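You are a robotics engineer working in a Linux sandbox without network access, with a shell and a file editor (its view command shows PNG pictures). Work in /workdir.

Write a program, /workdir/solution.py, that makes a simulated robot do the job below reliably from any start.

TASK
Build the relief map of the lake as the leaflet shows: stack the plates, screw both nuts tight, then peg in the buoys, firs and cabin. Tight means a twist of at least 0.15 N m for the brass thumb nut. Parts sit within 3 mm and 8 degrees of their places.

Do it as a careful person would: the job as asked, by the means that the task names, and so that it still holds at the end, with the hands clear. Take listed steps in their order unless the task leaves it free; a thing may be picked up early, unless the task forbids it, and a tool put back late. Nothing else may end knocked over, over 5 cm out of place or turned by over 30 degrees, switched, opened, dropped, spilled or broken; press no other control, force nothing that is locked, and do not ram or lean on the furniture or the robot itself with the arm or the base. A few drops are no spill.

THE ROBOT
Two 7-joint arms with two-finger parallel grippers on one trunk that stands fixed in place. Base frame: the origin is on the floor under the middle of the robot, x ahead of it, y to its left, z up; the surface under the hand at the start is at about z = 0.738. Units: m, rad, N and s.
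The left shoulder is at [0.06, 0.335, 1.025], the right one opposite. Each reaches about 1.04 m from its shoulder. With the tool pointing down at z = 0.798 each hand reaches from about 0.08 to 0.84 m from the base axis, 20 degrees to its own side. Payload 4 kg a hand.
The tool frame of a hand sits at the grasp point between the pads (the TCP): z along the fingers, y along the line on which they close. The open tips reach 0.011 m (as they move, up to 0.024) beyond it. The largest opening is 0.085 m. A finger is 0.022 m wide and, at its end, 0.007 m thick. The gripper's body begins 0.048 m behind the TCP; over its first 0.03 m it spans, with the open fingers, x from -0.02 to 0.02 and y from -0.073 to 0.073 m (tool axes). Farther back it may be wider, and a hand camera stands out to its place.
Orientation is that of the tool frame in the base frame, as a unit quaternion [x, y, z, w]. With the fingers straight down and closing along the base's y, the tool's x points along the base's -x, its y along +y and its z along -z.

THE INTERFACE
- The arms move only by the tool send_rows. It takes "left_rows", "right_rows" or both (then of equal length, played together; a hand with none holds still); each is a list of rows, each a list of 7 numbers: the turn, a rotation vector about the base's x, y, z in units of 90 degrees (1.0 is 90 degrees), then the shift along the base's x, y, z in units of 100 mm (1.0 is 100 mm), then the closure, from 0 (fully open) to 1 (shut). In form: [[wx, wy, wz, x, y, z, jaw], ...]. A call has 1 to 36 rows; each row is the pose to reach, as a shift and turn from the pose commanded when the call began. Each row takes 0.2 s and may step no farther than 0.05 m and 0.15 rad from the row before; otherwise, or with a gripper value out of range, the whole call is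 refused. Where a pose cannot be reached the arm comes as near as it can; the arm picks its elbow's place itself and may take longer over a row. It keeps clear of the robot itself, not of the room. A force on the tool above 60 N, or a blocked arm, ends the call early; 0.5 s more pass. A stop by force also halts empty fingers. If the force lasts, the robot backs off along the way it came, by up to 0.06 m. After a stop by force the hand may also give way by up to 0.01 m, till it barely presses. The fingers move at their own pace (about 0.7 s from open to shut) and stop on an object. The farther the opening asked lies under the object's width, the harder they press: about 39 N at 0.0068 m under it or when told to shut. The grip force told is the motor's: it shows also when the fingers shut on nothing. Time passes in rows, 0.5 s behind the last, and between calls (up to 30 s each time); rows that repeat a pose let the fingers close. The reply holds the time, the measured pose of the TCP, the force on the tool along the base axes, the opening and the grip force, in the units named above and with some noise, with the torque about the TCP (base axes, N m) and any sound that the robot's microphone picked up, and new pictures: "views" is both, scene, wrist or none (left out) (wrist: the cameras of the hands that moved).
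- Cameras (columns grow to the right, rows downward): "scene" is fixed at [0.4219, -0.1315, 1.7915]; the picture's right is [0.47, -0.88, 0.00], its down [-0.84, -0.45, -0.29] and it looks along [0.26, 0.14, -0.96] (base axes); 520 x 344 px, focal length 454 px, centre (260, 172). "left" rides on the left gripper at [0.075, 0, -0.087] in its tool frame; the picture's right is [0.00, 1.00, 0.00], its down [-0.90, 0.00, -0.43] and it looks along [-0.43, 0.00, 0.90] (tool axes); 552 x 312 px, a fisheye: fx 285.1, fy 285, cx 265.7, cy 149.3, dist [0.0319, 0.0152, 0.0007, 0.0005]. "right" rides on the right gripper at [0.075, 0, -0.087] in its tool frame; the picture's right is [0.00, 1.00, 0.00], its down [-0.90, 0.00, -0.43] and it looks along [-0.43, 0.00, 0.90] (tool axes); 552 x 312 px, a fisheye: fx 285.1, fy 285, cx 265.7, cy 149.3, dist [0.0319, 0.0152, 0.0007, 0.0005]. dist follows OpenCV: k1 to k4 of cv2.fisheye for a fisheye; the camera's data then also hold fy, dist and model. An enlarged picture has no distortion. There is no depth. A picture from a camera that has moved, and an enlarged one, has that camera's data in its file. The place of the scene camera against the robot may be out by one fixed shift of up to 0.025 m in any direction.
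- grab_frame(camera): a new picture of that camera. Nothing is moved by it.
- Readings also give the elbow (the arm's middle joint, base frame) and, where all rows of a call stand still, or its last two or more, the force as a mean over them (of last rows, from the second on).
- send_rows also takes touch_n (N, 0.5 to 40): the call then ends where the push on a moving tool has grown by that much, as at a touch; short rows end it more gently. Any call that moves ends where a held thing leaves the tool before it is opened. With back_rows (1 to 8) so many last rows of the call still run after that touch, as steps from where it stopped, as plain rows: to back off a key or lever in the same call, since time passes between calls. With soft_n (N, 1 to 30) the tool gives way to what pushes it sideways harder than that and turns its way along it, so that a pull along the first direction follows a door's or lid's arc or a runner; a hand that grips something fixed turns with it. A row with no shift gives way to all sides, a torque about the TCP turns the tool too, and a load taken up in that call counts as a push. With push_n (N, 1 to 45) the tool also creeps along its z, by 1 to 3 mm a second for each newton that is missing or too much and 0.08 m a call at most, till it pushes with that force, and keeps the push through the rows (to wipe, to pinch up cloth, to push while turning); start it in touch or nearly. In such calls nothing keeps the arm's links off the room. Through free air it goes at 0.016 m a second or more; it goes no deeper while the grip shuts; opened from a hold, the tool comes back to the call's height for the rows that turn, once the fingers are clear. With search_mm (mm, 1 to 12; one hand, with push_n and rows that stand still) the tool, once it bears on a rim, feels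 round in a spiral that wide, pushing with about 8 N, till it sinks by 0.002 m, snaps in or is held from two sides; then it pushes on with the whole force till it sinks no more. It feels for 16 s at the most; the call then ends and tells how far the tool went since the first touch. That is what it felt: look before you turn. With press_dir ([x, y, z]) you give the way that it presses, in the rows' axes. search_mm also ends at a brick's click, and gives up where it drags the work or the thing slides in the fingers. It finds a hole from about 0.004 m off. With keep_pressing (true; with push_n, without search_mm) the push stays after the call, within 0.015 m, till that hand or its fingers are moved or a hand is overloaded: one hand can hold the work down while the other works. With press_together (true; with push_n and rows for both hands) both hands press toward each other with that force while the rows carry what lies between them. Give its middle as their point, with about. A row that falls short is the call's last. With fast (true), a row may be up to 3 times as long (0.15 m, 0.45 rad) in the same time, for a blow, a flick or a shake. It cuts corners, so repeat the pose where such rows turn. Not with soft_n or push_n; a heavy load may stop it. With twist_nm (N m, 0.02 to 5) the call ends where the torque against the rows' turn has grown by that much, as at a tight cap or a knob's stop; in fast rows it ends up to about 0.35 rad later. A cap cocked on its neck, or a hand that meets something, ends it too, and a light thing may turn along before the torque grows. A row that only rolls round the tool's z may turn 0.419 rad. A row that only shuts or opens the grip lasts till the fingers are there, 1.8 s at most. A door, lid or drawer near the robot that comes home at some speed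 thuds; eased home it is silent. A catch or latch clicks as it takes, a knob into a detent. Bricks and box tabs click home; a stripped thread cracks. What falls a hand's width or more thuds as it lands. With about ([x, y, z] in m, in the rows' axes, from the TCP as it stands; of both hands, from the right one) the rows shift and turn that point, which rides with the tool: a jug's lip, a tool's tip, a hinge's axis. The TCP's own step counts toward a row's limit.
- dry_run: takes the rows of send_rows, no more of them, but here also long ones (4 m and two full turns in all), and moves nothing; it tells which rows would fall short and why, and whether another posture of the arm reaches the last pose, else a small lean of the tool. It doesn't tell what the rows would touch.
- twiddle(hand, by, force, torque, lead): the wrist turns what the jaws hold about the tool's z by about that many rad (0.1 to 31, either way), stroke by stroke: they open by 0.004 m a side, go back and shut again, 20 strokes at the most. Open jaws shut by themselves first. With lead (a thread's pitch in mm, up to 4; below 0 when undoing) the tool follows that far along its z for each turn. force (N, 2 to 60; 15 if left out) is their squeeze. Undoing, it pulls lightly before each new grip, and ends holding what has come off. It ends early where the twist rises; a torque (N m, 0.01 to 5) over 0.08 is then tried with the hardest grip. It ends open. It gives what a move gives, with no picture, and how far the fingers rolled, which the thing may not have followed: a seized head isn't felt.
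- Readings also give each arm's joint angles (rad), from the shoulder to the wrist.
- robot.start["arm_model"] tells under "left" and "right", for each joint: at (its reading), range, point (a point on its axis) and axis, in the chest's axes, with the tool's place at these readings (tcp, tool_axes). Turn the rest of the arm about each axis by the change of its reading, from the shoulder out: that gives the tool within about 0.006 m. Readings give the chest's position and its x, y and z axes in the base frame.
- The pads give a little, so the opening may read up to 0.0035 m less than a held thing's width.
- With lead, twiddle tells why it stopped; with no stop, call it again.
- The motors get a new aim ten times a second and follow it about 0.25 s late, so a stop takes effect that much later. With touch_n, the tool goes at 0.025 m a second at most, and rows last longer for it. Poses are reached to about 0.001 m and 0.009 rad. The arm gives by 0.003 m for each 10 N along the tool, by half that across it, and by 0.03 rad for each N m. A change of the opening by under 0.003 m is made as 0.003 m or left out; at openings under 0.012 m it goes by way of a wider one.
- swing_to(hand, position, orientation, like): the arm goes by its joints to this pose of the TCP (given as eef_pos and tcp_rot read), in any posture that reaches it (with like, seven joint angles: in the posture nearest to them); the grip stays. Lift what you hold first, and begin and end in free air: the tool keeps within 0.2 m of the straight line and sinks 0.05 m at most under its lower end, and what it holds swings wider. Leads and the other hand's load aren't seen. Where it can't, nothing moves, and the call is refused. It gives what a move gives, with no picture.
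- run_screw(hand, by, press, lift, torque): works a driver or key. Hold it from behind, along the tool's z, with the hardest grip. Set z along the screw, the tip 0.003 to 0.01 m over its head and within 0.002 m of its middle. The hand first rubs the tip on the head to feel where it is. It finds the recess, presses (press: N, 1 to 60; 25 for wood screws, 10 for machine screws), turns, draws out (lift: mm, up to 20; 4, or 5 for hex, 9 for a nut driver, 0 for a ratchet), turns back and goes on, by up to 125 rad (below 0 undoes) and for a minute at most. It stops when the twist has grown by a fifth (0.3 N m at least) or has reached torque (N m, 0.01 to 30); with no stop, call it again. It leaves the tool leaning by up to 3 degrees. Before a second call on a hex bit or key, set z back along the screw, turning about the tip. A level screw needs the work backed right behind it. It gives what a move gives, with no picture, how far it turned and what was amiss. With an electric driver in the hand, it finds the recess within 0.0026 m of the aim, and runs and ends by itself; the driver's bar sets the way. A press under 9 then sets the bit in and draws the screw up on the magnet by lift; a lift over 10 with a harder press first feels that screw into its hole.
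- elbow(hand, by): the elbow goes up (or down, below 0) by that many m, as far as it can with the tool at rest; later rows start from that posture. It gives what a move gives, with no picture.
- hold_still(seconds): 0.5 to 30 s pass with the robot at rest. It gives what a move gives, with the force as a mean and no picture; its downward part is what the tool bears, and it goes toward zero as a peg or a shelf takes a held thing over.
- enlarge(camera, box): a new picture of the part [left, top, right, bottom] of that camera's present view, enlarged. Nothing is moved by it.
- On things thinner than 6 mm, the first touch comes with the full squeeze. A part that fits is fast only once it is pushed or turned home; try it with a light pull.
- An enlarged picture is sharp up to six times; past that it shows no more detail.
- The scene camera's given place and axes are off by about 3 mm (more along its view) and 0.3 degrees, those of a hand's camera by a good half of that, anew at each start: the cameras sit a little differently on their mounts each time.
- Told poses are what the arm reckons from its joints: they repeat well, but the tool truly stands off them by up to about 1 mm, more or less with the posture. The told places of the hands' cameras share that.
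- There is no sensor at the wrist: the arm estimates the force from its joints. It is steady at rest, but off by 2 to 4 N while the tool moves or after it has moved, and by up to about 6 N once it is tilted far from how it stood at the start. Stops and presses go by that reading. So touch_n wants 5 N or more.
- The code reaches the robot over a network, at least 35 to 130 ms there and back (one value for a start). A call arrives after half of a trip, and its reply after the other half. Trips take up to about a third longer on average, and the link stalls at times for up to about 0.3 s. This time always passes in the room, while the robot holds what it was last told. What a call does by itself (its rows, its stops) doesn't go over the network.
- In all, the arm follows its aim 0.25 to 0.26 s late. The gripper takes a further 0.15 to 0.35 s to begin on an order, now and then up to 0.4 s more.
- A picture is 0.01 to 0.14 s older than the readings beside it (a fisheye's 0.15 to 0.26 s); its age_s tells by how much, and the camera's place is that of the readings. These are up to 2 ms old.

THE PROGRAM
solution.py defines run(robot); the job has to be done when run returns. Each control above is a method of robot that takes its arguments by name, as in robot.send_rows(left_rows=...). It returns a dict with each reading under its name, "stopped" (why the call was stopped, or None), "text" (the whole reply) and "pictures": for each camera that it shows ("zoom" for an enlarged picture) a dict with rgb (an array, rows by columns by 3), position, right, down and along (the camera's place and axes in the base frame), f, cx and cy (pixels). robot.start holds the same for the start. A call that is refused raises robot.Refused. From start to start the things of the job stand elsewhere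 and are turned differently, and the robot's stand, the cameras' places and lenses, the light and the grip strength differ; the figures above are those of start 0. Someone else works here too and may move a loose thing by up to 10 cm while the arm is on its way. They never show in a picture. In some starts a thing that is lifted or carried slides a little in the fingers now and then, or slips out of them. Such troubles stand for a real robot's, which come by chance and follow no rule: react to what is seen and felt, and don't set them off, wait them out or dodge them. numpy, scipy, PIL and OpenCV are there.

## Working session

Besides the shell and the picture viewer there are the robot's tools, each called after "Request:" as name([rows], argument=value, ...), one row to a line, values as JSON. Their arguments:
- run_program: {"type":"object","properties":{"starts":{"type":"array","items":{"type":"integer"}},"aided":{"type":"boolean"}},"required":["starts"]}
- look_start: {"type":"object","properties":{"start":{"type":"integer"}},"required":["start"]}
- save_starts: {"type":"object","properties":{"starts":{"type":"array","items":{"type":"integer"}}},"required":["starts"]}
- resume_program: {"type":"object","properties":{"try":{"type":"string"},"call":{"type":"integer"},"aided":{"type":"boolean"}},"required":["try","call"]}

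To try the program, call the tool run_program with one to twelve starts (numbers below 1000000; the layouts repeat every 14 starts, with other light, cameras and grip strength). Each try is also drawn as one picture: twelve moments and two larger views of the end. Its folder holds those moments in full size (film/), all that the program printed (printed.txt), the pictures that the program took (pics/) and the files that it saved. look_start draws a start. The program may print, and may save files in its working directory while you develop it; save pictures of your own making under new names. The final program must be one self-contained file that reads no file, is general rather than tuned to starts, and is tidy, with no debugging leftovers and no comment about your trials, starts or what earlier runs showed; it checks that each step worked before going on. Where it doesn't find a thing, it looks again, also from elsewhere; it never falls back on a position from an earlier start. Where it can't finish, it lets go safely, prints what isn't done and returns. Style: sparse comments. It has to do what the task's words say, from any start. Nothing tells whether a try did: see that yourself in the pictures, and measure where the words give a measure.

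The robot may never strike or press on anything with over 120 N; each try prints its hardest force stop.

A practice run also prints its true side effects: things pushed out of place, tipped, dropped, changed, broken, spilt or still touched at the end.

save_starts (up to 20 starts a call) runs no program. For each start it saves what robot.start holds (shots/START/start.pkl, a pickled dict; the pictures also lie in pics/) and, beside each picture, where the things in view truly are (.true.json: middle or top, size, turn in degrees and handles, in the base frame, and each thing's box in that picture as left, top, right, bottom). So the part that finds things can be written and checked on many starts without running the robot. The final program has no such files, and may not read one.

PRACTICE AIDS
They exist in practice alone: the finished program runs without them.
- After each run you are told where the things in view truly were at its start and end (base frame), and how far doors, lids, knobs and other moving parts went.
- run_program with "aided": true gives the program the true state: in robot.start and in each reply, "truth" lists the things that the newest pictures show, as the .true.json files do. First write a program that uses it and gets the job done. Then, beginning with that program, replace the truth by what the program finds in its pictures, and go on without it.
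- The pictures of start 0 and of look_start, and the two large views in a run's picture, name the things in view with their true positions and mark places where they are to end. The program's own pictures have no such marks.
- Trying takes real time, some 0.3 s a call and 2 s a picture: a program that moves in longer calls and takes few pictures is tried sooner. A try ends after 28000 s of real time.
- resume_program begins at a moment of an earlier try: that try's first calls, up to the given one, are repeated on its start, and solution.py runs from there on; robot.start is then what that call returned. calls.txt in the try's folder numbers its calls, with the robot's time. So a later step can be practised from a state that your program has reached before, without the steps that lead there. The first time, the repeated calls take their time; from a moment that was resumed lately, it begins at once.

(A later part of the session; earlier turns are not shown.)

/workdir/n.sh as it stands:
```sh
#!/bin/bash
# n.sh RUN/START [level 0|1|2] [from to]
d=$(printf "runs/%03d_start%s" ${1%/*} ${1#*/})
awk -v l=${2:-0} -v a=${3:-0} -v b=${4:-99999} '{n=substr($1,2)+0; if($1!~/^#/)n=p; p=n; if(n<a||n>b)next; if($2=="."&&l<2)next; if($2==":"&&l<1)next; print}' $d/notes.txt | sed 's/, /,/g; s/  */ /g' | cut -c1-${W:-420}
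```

```bash
cd /workdir && ls runs | grep '^041'; ls runs/041_start102 | head -20; ls runs/041_start102/film
```

```text
041_start100
041_start101
041_start102
041_start103
041_start104
041_start106
041_start108
041_start111
041_start98
041_start99
calls.txt
film
film.png
log.pkl
notes.txt
pics
printed.txt
solution.py
00_0s.png
01_103s.png
02_221s.png
03_423s.png
04_817s.png
05_1139s.png
06_1726s.png
07_2361s.png
08_3082s.png
09_3602s.png
10_4216s.png
11_4681s.png
```

```bash
cd /workdir && cat src/b_kit.py | head -120
```

```text
class Shape:
    """What shows of a part, given in mm: convex solids, and flat outlines with their colour inside or outside."""

    def __init__(self, solids=(), lines=(), mirrors_below=-1):
        self.mirrors_below = mirrors_below * MM
        self.solids = [(points * MM, colours) for points, colours in solids]
        self.lines = [(points * MM, colours, sign) for points, colours, sign in lines]
        self.points = np.vstack([item[0] for item in self.solids + self.lines])
        self.centre = (self.points.min(0) + self.points.max(0)) / 2
        self.radius = np.linalg.norm(self.points - self.centre, axis=1).max()


def lathe(*profile):
    return np.vstack([at_height(circle(24) * radius, z) for radius, z in profile])


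# The kit, in mm, with x along a board's length and z up from a part's foot.
PLATES = ("purple", "blue", "teal", "green")
BUOYS = ("white", "red", "yellow")
PEGS = BUOYS + ("fir",)
DARK = ("brown", "grey", "walnut")
SHORE_RADII = {
    "purple": [21.2, 20.9, 19.9, 18.6, 17.6, 16.6, 15.8, 15.2, 14.7, 14.3, 14.1, 13.9, 13.9, 14.0, 14.4, 14.9,
               15.7, 16.5, 17.7, 19.0, 20.1, 20.8, 20.9, 20.2, 19.3, 18.5, 18.2, 17.7, 17.2, 16.7, 16.0, 15.6,
               15.2, 15.0, 14.9, 14.9, 15.0, 15.2, 15.4, 15.7, 16.1, 16.4, 16.8, 17.2, 17.7, 18.5, 19.5, 20.6],
    "blue": [37.2, 37.6, 36.2, 33.9, 31.7, 30.0, 28.8, 27.8, 27.1, 26.6, 26.3, 26.2, 26.5, 26.9, 27.8, 29.0,
             30.9, 33.3, 36.3, 39.9, 43.4, 45.7, 45.5, 42.9, 39.8, 37.9, 36.8, 35.2, 33.2, 31.2, 29.5, 28.2,
             27.1, 26.4, 25.9, 25.6, 25.6, 25.6, 25.8, 26.1, 26.5, 27.0, 27.5, 28.1, 28.9, 30.2, 32.2, 34.9],
    "teal": [54.3, 55.1, 52.9, 49.5, 46.1, 43.6, 41.7, 40.4, 39.5, 38.9, 38.5, 38.4, 38.8, 39.6, 40.9, 42.8,
             45.7, 49.5, 54.4, 60.1, 65.9, 69.8, 69.3, 64.6, 59.2, 56.4, 54.9, 52.5, 49.6, 46.8, 44.2, 42.3,
             40.7, 39.6, 38.8, 38.4, 38.3, 38.3, 38.6, 38.9, 39.3, 39.8, 40.4, 41.0, 41.9, 43.7, 46.7, 50.8],
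    "green": [69.7, 71.9, 70.6, 67.1, 63.5, 60.4, 58.3, 56.9, 56.1, 55.6, 55.5, 55.7, 56.3, 57.5, 59.4, 62.2,
              66.2, 71.5, 78.1, 85.4, 91.6, 94.4, 91.6, 84.3, 77.7, 74.6, 72.5, 69.7, 66.1, 62.6, 59.5, 57.1,
              55.2, 53.9, 52.9, 52.3, 52.0, 51.9, 52.1, 52.3, 52.5, 52.9, 53.1, 53.5, 54.6, 56.5, 60.1, 65.0],
}
LAKE = np.array([10, -6])
SHORES = {name: circle(48) * np.array(radii)[:, None] + LAKE for name, radii in SHORE_RADII.items()}
POSTS = [(-85, -55), (85, 55)]
# The leaflet's places: part, plate, hole.
PLACES = [
    ("white", "purple", (-15.4, 8.8)),
    ("red", "blue", (-38.45, -6.0)),
    ("yellow", "blue", (54.55, -6.0)),
    ("white", "teal", (54.0, -26.5)),
    ("red", "teal", (33.55, 34.6)),
    ("yellow", "teal", (-35.95, 40.0)),
    ("fir", "green", (53, 60)),
    ("fir", "green", (-88, 57)),
    ("fir", "green", (-90, -24)),
    ("cabin", "green", (82, -55)),
]
RACK_SLOT = (-42, 21)
RACK_HOLES = [(x, y) for x in (-84, -42, 0, 42, 84) for y in (-21, 21) if (x, y) != RACK_SLOT]
HALF_SIZE = {**{name: (100, 70) for name in PLATES}, "base": (100, 70), "rack": (104, 41)}
THICKNESS = {**{name: 8 * MM for name in PLATES}, "base": 12 * MM, "rack": 14 * MM}
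POST_TOP = 52 * MM
PIN = 7 * MM
NUT = 21 * MM
PITCH = 1 * MM
THREAD = 5.6 * MM
TIGHT = 0.152
COUNTS = {"white": 2, "red": 2, "yellow": 2, "fir": 3, "cabin": 1, "nut": 2}


def plate_shape(name):
    lines = [(rectangle(100, 70), 1), (SHORES[name], -1)] + [(circle(24) * 3.62 + post, -1) for post in POSTS]
    for part, plate, place in PLACES:
        if plate == name:
            edge = rectangle(5.4, 3.4) if part == "cabin" else circle(24) * (5.25 if part in BUOYS else 2.83)
            lines.append((edge + place, -1))
    return Shape(lines=[(at_height(points, 8), (name,), sign) for points, sign in lines])


def buoy_shape(name):
    colours = ("white", "grey") if name == "white" else (name,)
    return Shape([(lathe((5.97, 7), (5.97, 20), (3, 26)), colours),
                  (lathe((3, 26), (3.97, 31), (2, 34)), colours)])


def plate_bulk(name):
    rays = circle(48)
    edge = LAKE + rays * np.min((np.array([100, 70]) - np.sign(rays) * LAKE) / (abs(rays) + 1e-9), 1, keepdims=True)
    for corner in rectangle(100, 70):
        edge[np.argmin(np.linalg.norm(edge - corner, axis=1))] = corner
    wedges = [np.r_[SHORES[name][[i - 1, i]], edge[[i - 1, i]]] for i in range(48)]
    return [np.r_[at_height(wedge, 0), at_height(wedge, 8)] * MM for wedge in wedges]


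SHAPES = {
    **{name: plate_shape(name) for name in PLATES},
    **{name: buoy_shape(name) for name in BUOYS},
    "fir": Shape([(lathe((7.96, 7), (7.96, 15), (6, 18)), ("fir",)),
                  (lathe((7, 18), (4, 26)), ("fir",)), (lathe((5, 26), (0.3, 38)), ("fir",))]),
    "cabin": Shape([(np.r_[box((-11.9, 11.9), (-8.8, 8.8), [20]), box((-11.9, 11.9), [0], [27])], ("red",)),
                    (box((-11, 11), (-8, 8), (7, 20)), DARK)]),
    "nut": Shape([(lathe((10.7, 0.5), (10.7, 8.5), (10.45, 12.5)), ("brass", "knurl"))], mirrors_below=7.5),
    "base": Shape([(box((-99.9, 99.9), (-69.9, 69.9), (0.3, 11.7)), DARK)],
                  [(at_height(rectangle(30, 24) + LAKE, 12), ("patch", "purple"), 1)]),
    "posts": Shape([(lathe((2.9, 45), (2.9, 50.7), (1.9, 51.7)) + [*post, 0], ("brass", "knurl")) for post in POSTS]),
    "rack": Shape(lines=[(at_height(circle(24) * 3 + hole, 14), ("wood",), -1) for hole in RACK_HOLES]
                  + [(at_height(rectangle(5.65, 3.65) + RACK_SLOT, 14), ("wood",), -1)]),
    "leaflet": Shape(lines=[(np.array([[-210, 0, 0], [210, 0, 0], [210, 148, 257], [-210, 148, 257]]),
                             ("white", "grey"), 1)]),
}
# The room that a thing takes, as convex solids.
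BULK = {
    **{name: plate_bulk(name) for name in PLATES},
    **{name: [points for points, _ in SHAPES[name].solids] + [lathe((1.7, 0), (2.5, 0.8), (2.5, 7)) * MM]
       for name in PEGS},
    "cabin": [points for points, _ in SHAPES["cabin"].solids] + [box((-5, 5), (-3, 3), (0, 7)) * MM],
    "nut": [SHAPES["nut"].points, lathe((7, 0), (7, 14)) * MM],
    "base": [box((-100, 100), (-70, 70), (0, 12)) * MM] + [(lathe((3, 12), (3, 52)) + [*post, 0]) * MM for post in POSTS],
    "rack": [box((-104, 104), (-41, 41), (0, 14)) * MM],
    "leaflet": [box((-212, 212), (z * 0.577, 290), (z, z + 10)) * MM for z in range(0, 260, 10)],
}
# How a part can come to rest: turns about its x and y, in degrees.
RESTS = {**{name: [(0, 0), (0, 90)] for name in BUOYS}, "fir": [(0, 0), (0, 90), (0, 105)],
         "cabin": [(0, 0), (86, 0), (0, 86), (144, 0)], "nut": [(0, 0), (0, 90)]}
# Where a part may be gripped: between which heights, and its widths by its turn in the hand.
GRIP_BANDS = {**{name: (7, 20, {0: 12}) for name in BUOYS}, "fir": (7, 15, {0: 16}),
```

```bash
cd /workdir && cat exp/crop.py; tail -5 runs/041_start102/calls.txt | cut -c1-200; ./n.sh 41/102 1 | grep -n -i "red" | cut -c1-220 | head -60
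```

```text
"""crop.py RUN/START x,y,z ... : crops of first-survey views (or calls A-B via env C) round points"""
exec(open('/workdir/exp/seel.py').read())
r=Run(sys.argv[1]); lo,hi=map(int,os.environ.get('C',f"0-{r.L['states'][1][0]}").split('-'))
pad={i for f in r.L['fits'] if f[0]=='pads' for i in f[3]}
ids=[i for i,v in enumerate(r.L['views']) if lo<=v[2]<=hi and i not in pad and i+1 not in pad]; V=[r.view(i) for i in ids]; ims=[];lab=[]
for a in sys.argv[2:]:
    P=np.array(eval(a))*MM
    for i,v in zip(ids,V):
        p=v.project(P); h=int(v.scale(P)*float(os.environ.get('R',.025)))
        if np.all((p>0)&(p<552)):
            ims.append(np.hstack([cv2.resize(cv2.getRectSubPix(I.astype('u1'),(2*h,2*h),tuple(np.round(p).astype(float))),(150,150),interpolation=0) for I in (v.rgb,labim(v))])); cv2.putText(ims[-1],str(i),(2,12),0,.45,(255,255,0))
ims=ims[:16]; ims+=[ims[0]*0]*(-len(ims)%4); cv2.imwrite('/workdir/tmp/m.png',np.vstack([np.hstack(ims[i:i+4]) for i in range(0,len(ims),4)])[...,::-1])
2541 4677.7 s send_rows
2542 4677.9 s enlarge
2543 4678.0 s enlarge
2544 4678.2 s dry_run
2545 4681.3 s send_rows
68:#32 : fit 65 fitted red [26,28] q1.00 d[-0.1,-0.1,0.2] r[0.0,-0.0,-0.2]
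69:#32 : fit 66 fitted red [26,28] q0.48 d[1.0,0.4,0.1] r[0.0,0.0,1.2]
70:#32 : fit 67 fitted red [26,28] q0.43 d[-0.5,2.2,0.0] r[0.0,0.0,-6.1]
72:#32 : fit 69 fitted red [28] q1.00 d[0.2,0.2,-0.0] r[0.0,0.0,0.5]
73:#32 : fit 70 fitted red [28] q0.49 d[-0.0,0.1,0.0] r[-0.0,-0.0,-0.1]
74:#32 : fit 71 fitted red [28] q0.45 d[0.4,-1.3,-0.0] r[-0.0,-0.0,-1.1]
118:#32 world 0.7387 purple@[732,448,738] blue@[475,-64,739] teal@[503,510,741] green@[733,-78,739] base@[725,221,740] rack@[561,206,738] leaflet@[842,276,740] white@[431,84,739] white@[534,420,749] cabin@[424,239,739] r
120:#32 CLEAR_AWAY red@[753,376,745]
121:#32 plan red@[753,376,745] (,) = [left c0.3 g0.3 w12 h-0 l5 -> rack [535,247] h-10 l5] 2s
122:#38 : fit 113 fitted red [32,33] q0.97 d[0.2,0.2,0.4] r[0.0,-0.0,0.0]
123:#38 : fit 114 fitted red [32,33] q0.29 d[-0.8,-0.6,-0.0] r[-0.0,0.0,0.8]
124:#38 : fit 115 fitted red [32,33] q0.31 d[-1.7,1.2,-0.0] r[-0.0,0.0,5.0]
126:#38 : fit 117 fitted red [32,33] q1.00 d[0.6,0.0,0.3] r[0.0,-0.0,0.2]
127:#38 : fit 118 fitted red [32,33] q1.00 d[0.6,-0.2,0.5] r[-0.0,-0.0,0.8]
128:#38 : fit 119 fitted red [32,33] q0.29 d[0.2,1.0,0.1] r[-0.0,-0.0,1.7]
129:#38 : fit 120 fitted red [32,33] q0.28 d[0.5,0.8,0.1] r[0.0,-0.0,2.4]
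130:#38 : fit 121 refine_part red [32,33] q1.00 d[0.3,0.0,1.0] r[0.0,0.0,0.0]
131:#38 refine_part red@[754,374,746] (,) = 1s
132:#38 TAKE red@[754,374,746] [left c0.3 g0.3 w12 h0 l5 -> rack [535,247] h-10 l5]
133:#42 : fit 122 fit_near_hand red [34] q0.89 d[0.4,-0.4,-0.2] r[0.1,0.0,-0.0]
135:#51 : fit 124 fit_near_hand red [37] q0.90 d[0.0,0.1,-0.1] r[-0.0,0.4,0.0]
136:#55 : fit 125 fit_near_hand red [38] q0.93 d[0.1,-0.1,-0.0] r[-0.1,-0.3,-0.0]
138:#57 : fit 126 fit_near_hand red [39] q0.93 d[-0.2,-0.1,0.0] r[-0.1,0.3,0.0]
141:#60 CLEAR_AWAY red@[792,398,746]
142:#60 plan red@[792,398,746] (,) = [left c0.4 g0.4 w12 h1 l10 -> rack [549,119] h-25 l10] 1s
143:#66 : fit 127 fitted red [40,41] q1.00 d[0.2,0.2,0.4] r[0.0,-0.0,1.4]
144:#66 : fit 128 fitted red [40,41] q0.36 d[-1.5,-0.8,0.1] r[0.0,-0.0,0.2]
145:#66 : fit 129 fitted red [40,41] q0.21 d[0.9,1.0,0.0] r[-0.0,-0.0,-1.7]
147:#66 : fit 131 refine_part red [40,41] q1.00 d[0.2,0.0,0.7] r[0.0,0.0,0.0]
148:#66 refine_part red@[793,395,746] (,) = 1s
149:#66 TAKE red@[793,395,746] [left c0.4 g0.4 w12 h1 l10 -> rack [549,119] h-25 l10]
150:#70 : fit 132 fit_near_hand red [42] q0.92 d[0.4,-0.4,-0.2] r[0.1,0.0,-0.0]
152:#79 : fit 134 fit_near_hand red [45] q0.92 d[0.1,0.0,-0.1] r[-0.0,0.3,0.0]
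153:#83 : fit 135 fit_near_hand red [46] q0.81 d[0.0,-0.1,-0.0] r[-0.1,-0.1,0.0]
155:#85 : fit 136 fit_near_hand red [47] q0.82 d[-0.1,-0.0,-0.0] r[0.0,0.2,0.0]
194:#172 TROUBLE the left arm was stopped: stopped in row 6 (left hand): the held thing left the tool; the commanded pose is now the measured one
195:#172 : at run:2164 stack:1986 put:1949 bring:1885 travel:1633 rise:1628 lift:1084 check_free:1078 Trouble('the left arm was stopped: stopped in row 6 (left hand): the held thing left the tool; the commanded pose is n
264:#202 : fit 224 fitted red [72,76] q0.94 d[0.2,-0.3,-0.1] r[-0.0,0.0,1.6]
265:#202 : fit 225 fitted red [72,76] q0.57 d[0.4,-0.2,-0.0] r[-0.0,-0.0,-0.0]
266:#202 : fit 226 fitted red [72,76] q0.34 d[0.1,0.5,-0.0] r[0.0,0.0,-0.3]
267:#202 : fit 227 fitted red [72,76] q0.34 d[0.5,0.1,-0.0] r[-0.0,0.0,-1.1]
268:#202 : fit 228 fitted red [72,76] q0.98 d[-0.0,-0.1,0.0] r[-0.0,0.0,0.6]
269:#202 : fit 229 fitted red [72,76] q0.76 d[0.1,0.3,-0.1] r[-0.0,-0.0,0.3]
270:#202 : fit 230 fitted red [72,76] q0.27 d[0.0,0.6,0.0] r[-0.0,0.0,-1.2]
271:#202 : fit 231 fitted red [72,76] q0.31 d[-0.2,0.5,0.0] r[-0.0,0.0,1.3]
302:#202 world 0.7376 purple@[726,221,752] blue@[476,-66,739] teal@[503,510,741] green@[734,-78,739] base@[725,221,740] rack@[561,207,737] leaflet@[844,273,743] white@[430,83,738] white@[534,420,748] cabin@[424,239,738] 
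327:#253 TROUBLE the left hand did not arrive: stopped in row 9 (left hand): the held thing left the tool; the commanded pose is now the measured one
328:#253 : at run:2164 stack:1981 clear_away:1965 put:1949 bring:1883 measure_seat:1876 look_twice:1686 travel:1637 glide:1064 Trouble('the left hand did not arrive: stopped in row 9 (left hand): the held thing left the 
352:#283 : fit 294 fitted red [97,101] q0.96 d[0.1,-0.2,-0.1] r[-0.0,0.0,2.2]
353:#283 : fit 295 fitted red [97,101] q0.54 d[0.4,-0.3,-0.0] r[-0.0,-0.0,0.1]
354:#283 : fit 296 fitted red [97,101] q0.36 d[-0.1,-0.0,0.0] r[-0.0,-0.0,0.7]
355:#283 : fit 297 fitted red [97,101] q0.33 d[-0.2,-0.7,-0.0] r[0.0,0.0,1.0]
356:#283 : fit 298 fitted red [97,101] q0.95 d[0.0,-0.1,0.1] r[-0.0,0.0,-0.1]
357:#283 : fit 299 fitted red [97,101] q0.81 d[0.3,0.1,-0.1] r[-0.0,-0.0,-0.1]
358:#283 : fit 300 fitted red [97,101] q0.27 d[-0.2,1.2,0.0] r[0.0,-0.0,2.3]
359:#283 : fit 301 fitted red [97,101] q0.21 d[0.7,0.2,0.0] r[0.0,-0.0,2.0]
390:#283 world 0.7372 purple@[726,221,752] blue@[725,221,760] teal@[503,510,741] green@[734,-78,739] base@[725,221,740] rack@[561,207,738] leaflet@[844,274,743] white@[430,83,737] white@[555,229,758]tilt90 cabin@[424,239
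494:#442 : fit 405 fitted red [144,148] q0.97 d[0.2,-0.1,-0.1] r[0.0,0.0,0.4]
495:#442 : fit 406 fitted red [144,148] q0.52 d[0.4,-0.2,-0.0] r[-0.0,-0.0,0.4]
496:#442 : fit 407 fitted red [144,148] q0.40 d[-0.5,-0.6,0.0] r[-0.0,0.0,2.5]
```

View /workdir/runs/041_start102/film.png

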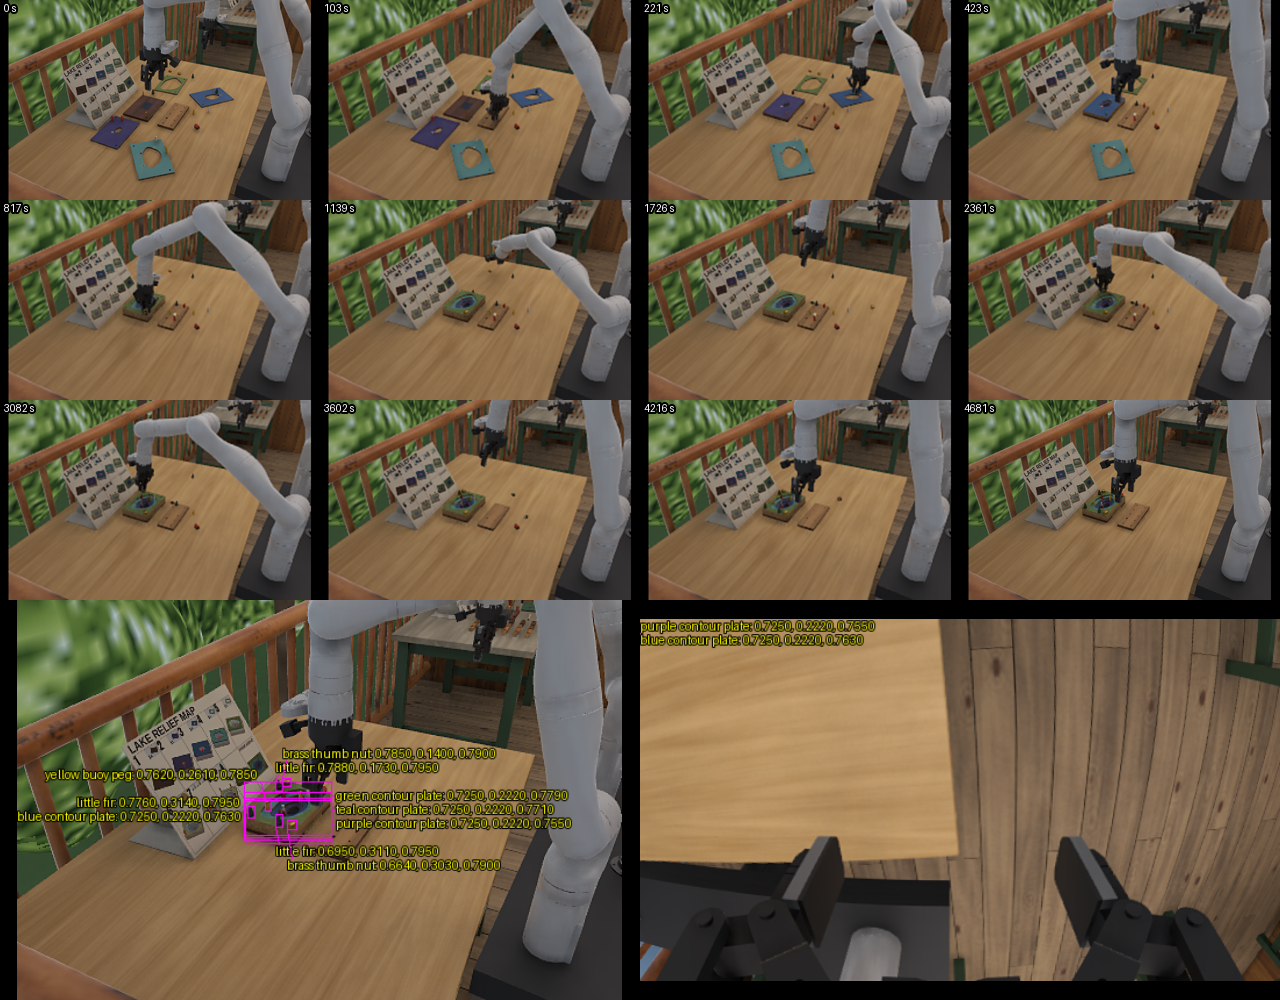

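```bash
cd /workdir && tail -22 runs/041_start102/notes.txt | cut -c1-300; tail -5 runs/041_start102/printed.txt | cut -c1-200; grep -n "refine_seated red" runs/041_start102/notes.txt | cut -c1-200
```

```text
#2514   . r rows8  t 4648.7 [667.9, 166.4, 862.2] F [-2.4, -3.1, -2.9] T [0.34, -0.38, 0.09] w 85.3 0.1 
#2515   : fit 1811 fit_board green [686, 687] q1.00 d[0.1, -0.2, -1.0] r[0.0, -0.0, 0.1]
#2515   : fit 1812 refine_seated cabin [686, 687] q0.73 d[0.4, -0.4, -1.5] r[-0.7, -1.0, -0.1]
#2515   : state 79
#2515 RECOVER
#2516   . l rows2  t 4650.3 [470.3, 459.6, 1029.6] F [-0.6, 0.7, 0.1] T [0.03, -0.1, -0.1] w 84.7 0.0 
#2517   . r rows2  t 4651.4 [668.0, 166.2, 862.0] F [-2.3, -3.2, -2.9] T [0.37, -0.37, 0.1] w 85.3 0.0 
#2517   : state 80
#2519   . r rows21  t 4656.5 [560.4, -269.8, 1070.0] F [-1.5, 0.3, -1.5] T [-0.06, -0.25, -0.1] w 85.3 0.1 
#2523   . r rows11  t 4659.8 [749.6, -269.5, 1069.1] F [-2.5, 0.6, -2.4] T [0.0, -0.49, -0.02] w 85.3 0.1 
#2527   . r rows14  t 4663.6 [449.6, -269.7, 1070.0] F [2.0, 1.3, -0.5] T [-0.21, 0.34, 0.0] w 85.3 0.1 
#2531   . r rows12  t 4667.1 [469.7, -460.1, 1030.1] F [-1.1, 3.6, -0.2] T [-0.5, -0.18, -0.18] w 85.3 0.0 
#2533   . l rows13  t 4670.5 [560.3, 270.3, 1070.3] F [-1.8, 1.7, -1.0] T [-0.09, -0.34, -0.18] w 84.7 0.1 
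#2537   . l rows11  t 4673.8 [750.4, 270.0, 1069.4] F [-1.1, 0.8, -0.6] T [-0.04, -0.24, -0.15] w 84.7 0.1 
#2541   . l rows14  t 4677.7 [449.8, 270.5, 1070.2] F [-1.6, 0.8, -0.2] T [-0.01, -0.32, 0.04] w 84.7 0.1 
#2545   . l rows12  t 4681.3 [469.7, 459.8, 1029.9] F [-0.9, 0.7, -1.6] T [0.09, 0.0, 0.12] w 84.7 0.0 
#2545   : fit 1813 fit_board green [688, 689, 690, 691, 692, 693, 694, 695, 696, 697, 698, 699] q0.87 d[-2.4, 3.4, -0.0] r[-0.0, 0.0, 0.3]
#2545   : fit 1814 fit_board rack [688, 689, 690, 691, 692, 693, 694, 695, 696, 697, 698, 699] q0.99 d[-0.3, 0.1, -1.0] r[0.1, -0.0, -0.1]
#2545   : fit 1815 fit_board leaflet [688, 689, 690, 691, 692, 693, 694, 695, 696, 697, 698, 699] q0.90 d[-0.1, 0.1, 0.3] r[0.0, 0.0, 0.0]
#2545  survey = () 3s
#2545   : state 81
#2545  world 0.7373 purple@[723, 225, 751] blue@[723, 225, 759] teal@[724, 225, 767] green@[723, 225, 775] base@[724, 225, 739] rack@[559, 208, 736] leaflet@[844, 273, 743]
The map is built.
2353:#1403   : fit 1245 refine_seated red [363, 364] q0.99 d[-0.2, 0.4, 0.8] r[1.1, 0.3, 0.0]
2692:#1612   : fit 1418 refine_seated red [426, 427] q0.92 d[0.3, 0.5, -0.2] r[0.6, -1.0, 0.2]
```

```bash
cd /workdir && C=2440-2545 R=0.03 python3 exp/crop.py 41/102 716,260,777
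```

```text
(no output)
```

View /workdir/tmp/m.png

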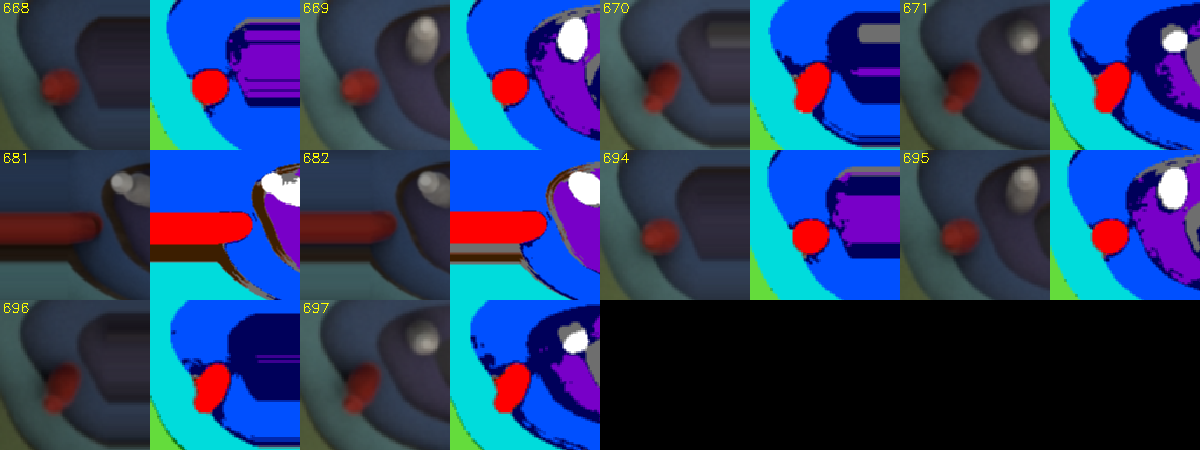

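```bash
cd /workdir && cat exp/seel.py; cat tmp/c.py; sed -n '/^def fit/,/^def [a-z_]*(/p' src/c_vision.py | head -80; grep -n "def holds" -A8 src/f_plan.py
```

```text
import pickle,time,sys,glob,os; sys.path.insert(0,"/workdir/exp")
for n in sorted(os.listdir('/workdir/src')): exec(compile(open(f'/workdir/src/{n}').read(),f'src/{n}','exec'))
exec(open('/workdir/exp/dbg.py').read())
from mont import mont
np.set_printoptions(suppress=True,linewidth=200)
pal={'wood':(200,170,120),'purple':(120,0,200),'blue':(0,80,255),'teal':(0,220,220),'green':(100,220,60),'fir':(0,90,0),'red':(255,0,0),'white':(255,255,255),'yellow':(255,255,0),'brass':(255,160,0),'knurl':(255,0,255),'walnut':(110,60,40),'brown':(60,30,0),'patch':(0,0,90),'grey':(110,110,110)}
PAL=np.array([pal.get(c[0],(0,0,0)) for c in COLOURS],'u1')
def mm(v): return np.round(np.array(v)/MM,1).tolist()
def dpose(A,B): return f"d{mm(A[:3,3]-B[:3,3])} r{np.round(rotvec(A[:3,:3]@B[:3,:3].T)/DEG,1).tolist()}"
class Run:
    def __init__(s,r):
        s.dir=r if os.path.isdir(r) else glob.glob('/workdir/runs/%03d_start%s'%(int(r.split('/')[0]),r.split('/')[1]))[0]
        s.L=pickle.load(open(s.dir+'/log.pkl','rb')); s.files=sorted(glob.glob(s.dir+'/pics/*_zoom.png'),key=lambda f:int(os.path.basename(f).split('_')[0]))
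    def view(s,i):
        P,a,c=s.L['views'][i]; P=dict(P)
        P['rgb']=cv2.imdecode(s.L['jpg'][P['n']],1) if 'jpg' in s.L else cv2.imread(s.files[P['n']-s.L['n']])[...,::-1]
        return View(P,*a)
    def refit(s,i):
        name,g,T,vs,a,k=s.L['fits'][i]; return fit(SHAPES[name],g,[s.view(v) for v in vs],*a,**k)
def labim(v): return (PAL[v.labels]*(1-.6*v.hidden[...,None])).astype('u1')
import zlib
def fake_job(blob=None):
    job=Job.__new__(Job); job.world=World(.738); job.random=np.random.default_rng(0); job.tight=set(); job.setbacks=Counter(); job.wound=Counter(); job.arms=[]
    for side,sg in (('left',1),('right',-1)):
        a=Arm.__new__(Arm); a.side=side; a.sign=sg; a.shoulder=np.array([.06,.335*sg,1.025]); a.load=None; a.whim=0; job.arms.append(a)
    if blob:
        S=pickle.loads(zlib.decompress(blob)); w=job.world; vars(w).update(S['w'])
        w.boards={k:Thing(k,T) for k,T in S['boards'].items()}; w.loose=[Thing(*p) for p in S['loose']]; w.fitted={k:Thing(*p) for k,p in S['fitted'].items()}; w.tight=S['tight']
    return job
_d=open('/workdir/exp/dev.py').read(); exec(_d[_d.index('def desc'):_d.index('def trace')])
exec(open('/workdir/exp/seel.py').read())
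def jb(R,i):
    blob=R.L['states'][i][1]; job=fake_job(blob)
    for a,d in zip(job.arms,pickle.loads(zlib.decompress(blob))['arms']): vars(a).update(d)
    return job
R=Run('40/88'); job=jb(R,18); p=[p for p in job.world.loose if p.kind=='red'][0]; P=job.planner(p)
print(P.obscured(R.view(197).eye),P.obscured(R.view(198).eye))
arm,tool,way=P.nudge(); o=lambda T: f"h{heading_of(T)/DEG:.0f} l{np.arctan2(T[2,0],-T[2,2])/DEG:.0f}"
t=time.time(); V=P.vantage(arm,shifted(tool,(p.centre-apply(tool,tip_depth(0)*UP))*[1,1,0])); print(arm.side,o(tool),mm(way),o(V),time.time()-t)
for s in range(86,98):
    R=Run(f'40/{s}'); job=jb(R,1); out=[]
    for p in job.world.loose:
        P=job.planner(p); T=pose(p.centre,tool_axes(0))@pose(-tip_depth(0)*UP); e=apply(T,job.arms[0].mount[:3,3])
        out.append(max(P.obscured(e+[0,y,.06]) for y in (-.03,.03)))
    print(s,[round(x,2) for x in out if x>0],end=' ')
def fit(shape, guess, views, reach, spread, axes=np.eye(3)):
    """Moves a shape onto its edges in the views; gives the pose and the share of its edges that agree.

    The edges are sought within reach; spread is how far shift and turn, along the axes, may be off.
    """
    T = guess
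    stiffness = np.kron(np.eye(2), axes.T) / np.asarray(spread)[:, None]
    for shrink in (1, 0.6, 0.3, 0.12, 0.05):
        matches, total = [], 0
        for view in views:
            scale = view.scale(apply(T, shape.centre))
            span = max(reach * shrink * scale, 2.5)
            noise = max(span / 6, (0.08 if len(views) == 1 else 0.2) * MM * scale)
            for points, pixels, normals, colours in outlines(shape, T, view):
                offsets = view.find_edges(pixels, normals, colours, span)
                ok = ~np.isnan(offsets)
                total += len(ok)
                aims = np.sum(pixels * normals, 1) + offsets
                matches.append((view, apply(inverse(T), points[ok]), normals[ok], aims[ok], noise))
        if sum(len(match[1]) for match in matches) < 8:
            return guess, 0.0
        for _ in range(5):
            centre = apply(T, shape.centre)
            slopes, errors = [], []
            for view, local, normals, aims, noise in matches:
                points = apply(T, local)
                seen = (points - view.eye) @ view.axes
                pull = np.c_[normals, -np.sum(normals * seen[:, :2], 1) / seen[:, 2]] @ view.axes.T
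                pull *= view.f / seen[:, 2:] / noise
                slopes.append(np.c_[pull, np.cross(points - centre, pull)])
                errors.append((aims - np.sum(view.project(points) * normals, 1)) / noise)
            slopes, errors = np.vstack(slopes), np.concatenate(errors)
            # Neighbouring edge points err together, so many of them count as few.
            weighted = slopes.T / (1 + errors ** 2 / 2) ** 2 / np.sqrt(len(errors))
            drift = np.r_[centre - apply(guess, shape.centre), rotvec(T[:3, :3] @ guess[:3, :3].T)]
            spring = stiffness.T @ stiffness
            step = np.linalg.solve(weighted @ slopes + spring, weighted @ errors - spring @ drift)
            T = shifted(turned(T, rot(*step[3:]), centre), step[:3])
    return T, np.sum(abs(errors) < 3) / total


30:    def holds(self, part, margin=2.2 * MM):
31-        seat = self.in_world()[0]
32-        askew = abs(wrap(2 * (yaw_of(part.pose) - yaw_of(seat)))) / 2 if part.kind == "cabin" else 0
33-        return apart(part.pose, seat)[0] < margin and max(tilt_of(part.pose), askew) < 7 * DEG
34-
35-
36-@dataclass
37-class Plan:
38-    cost: float
```

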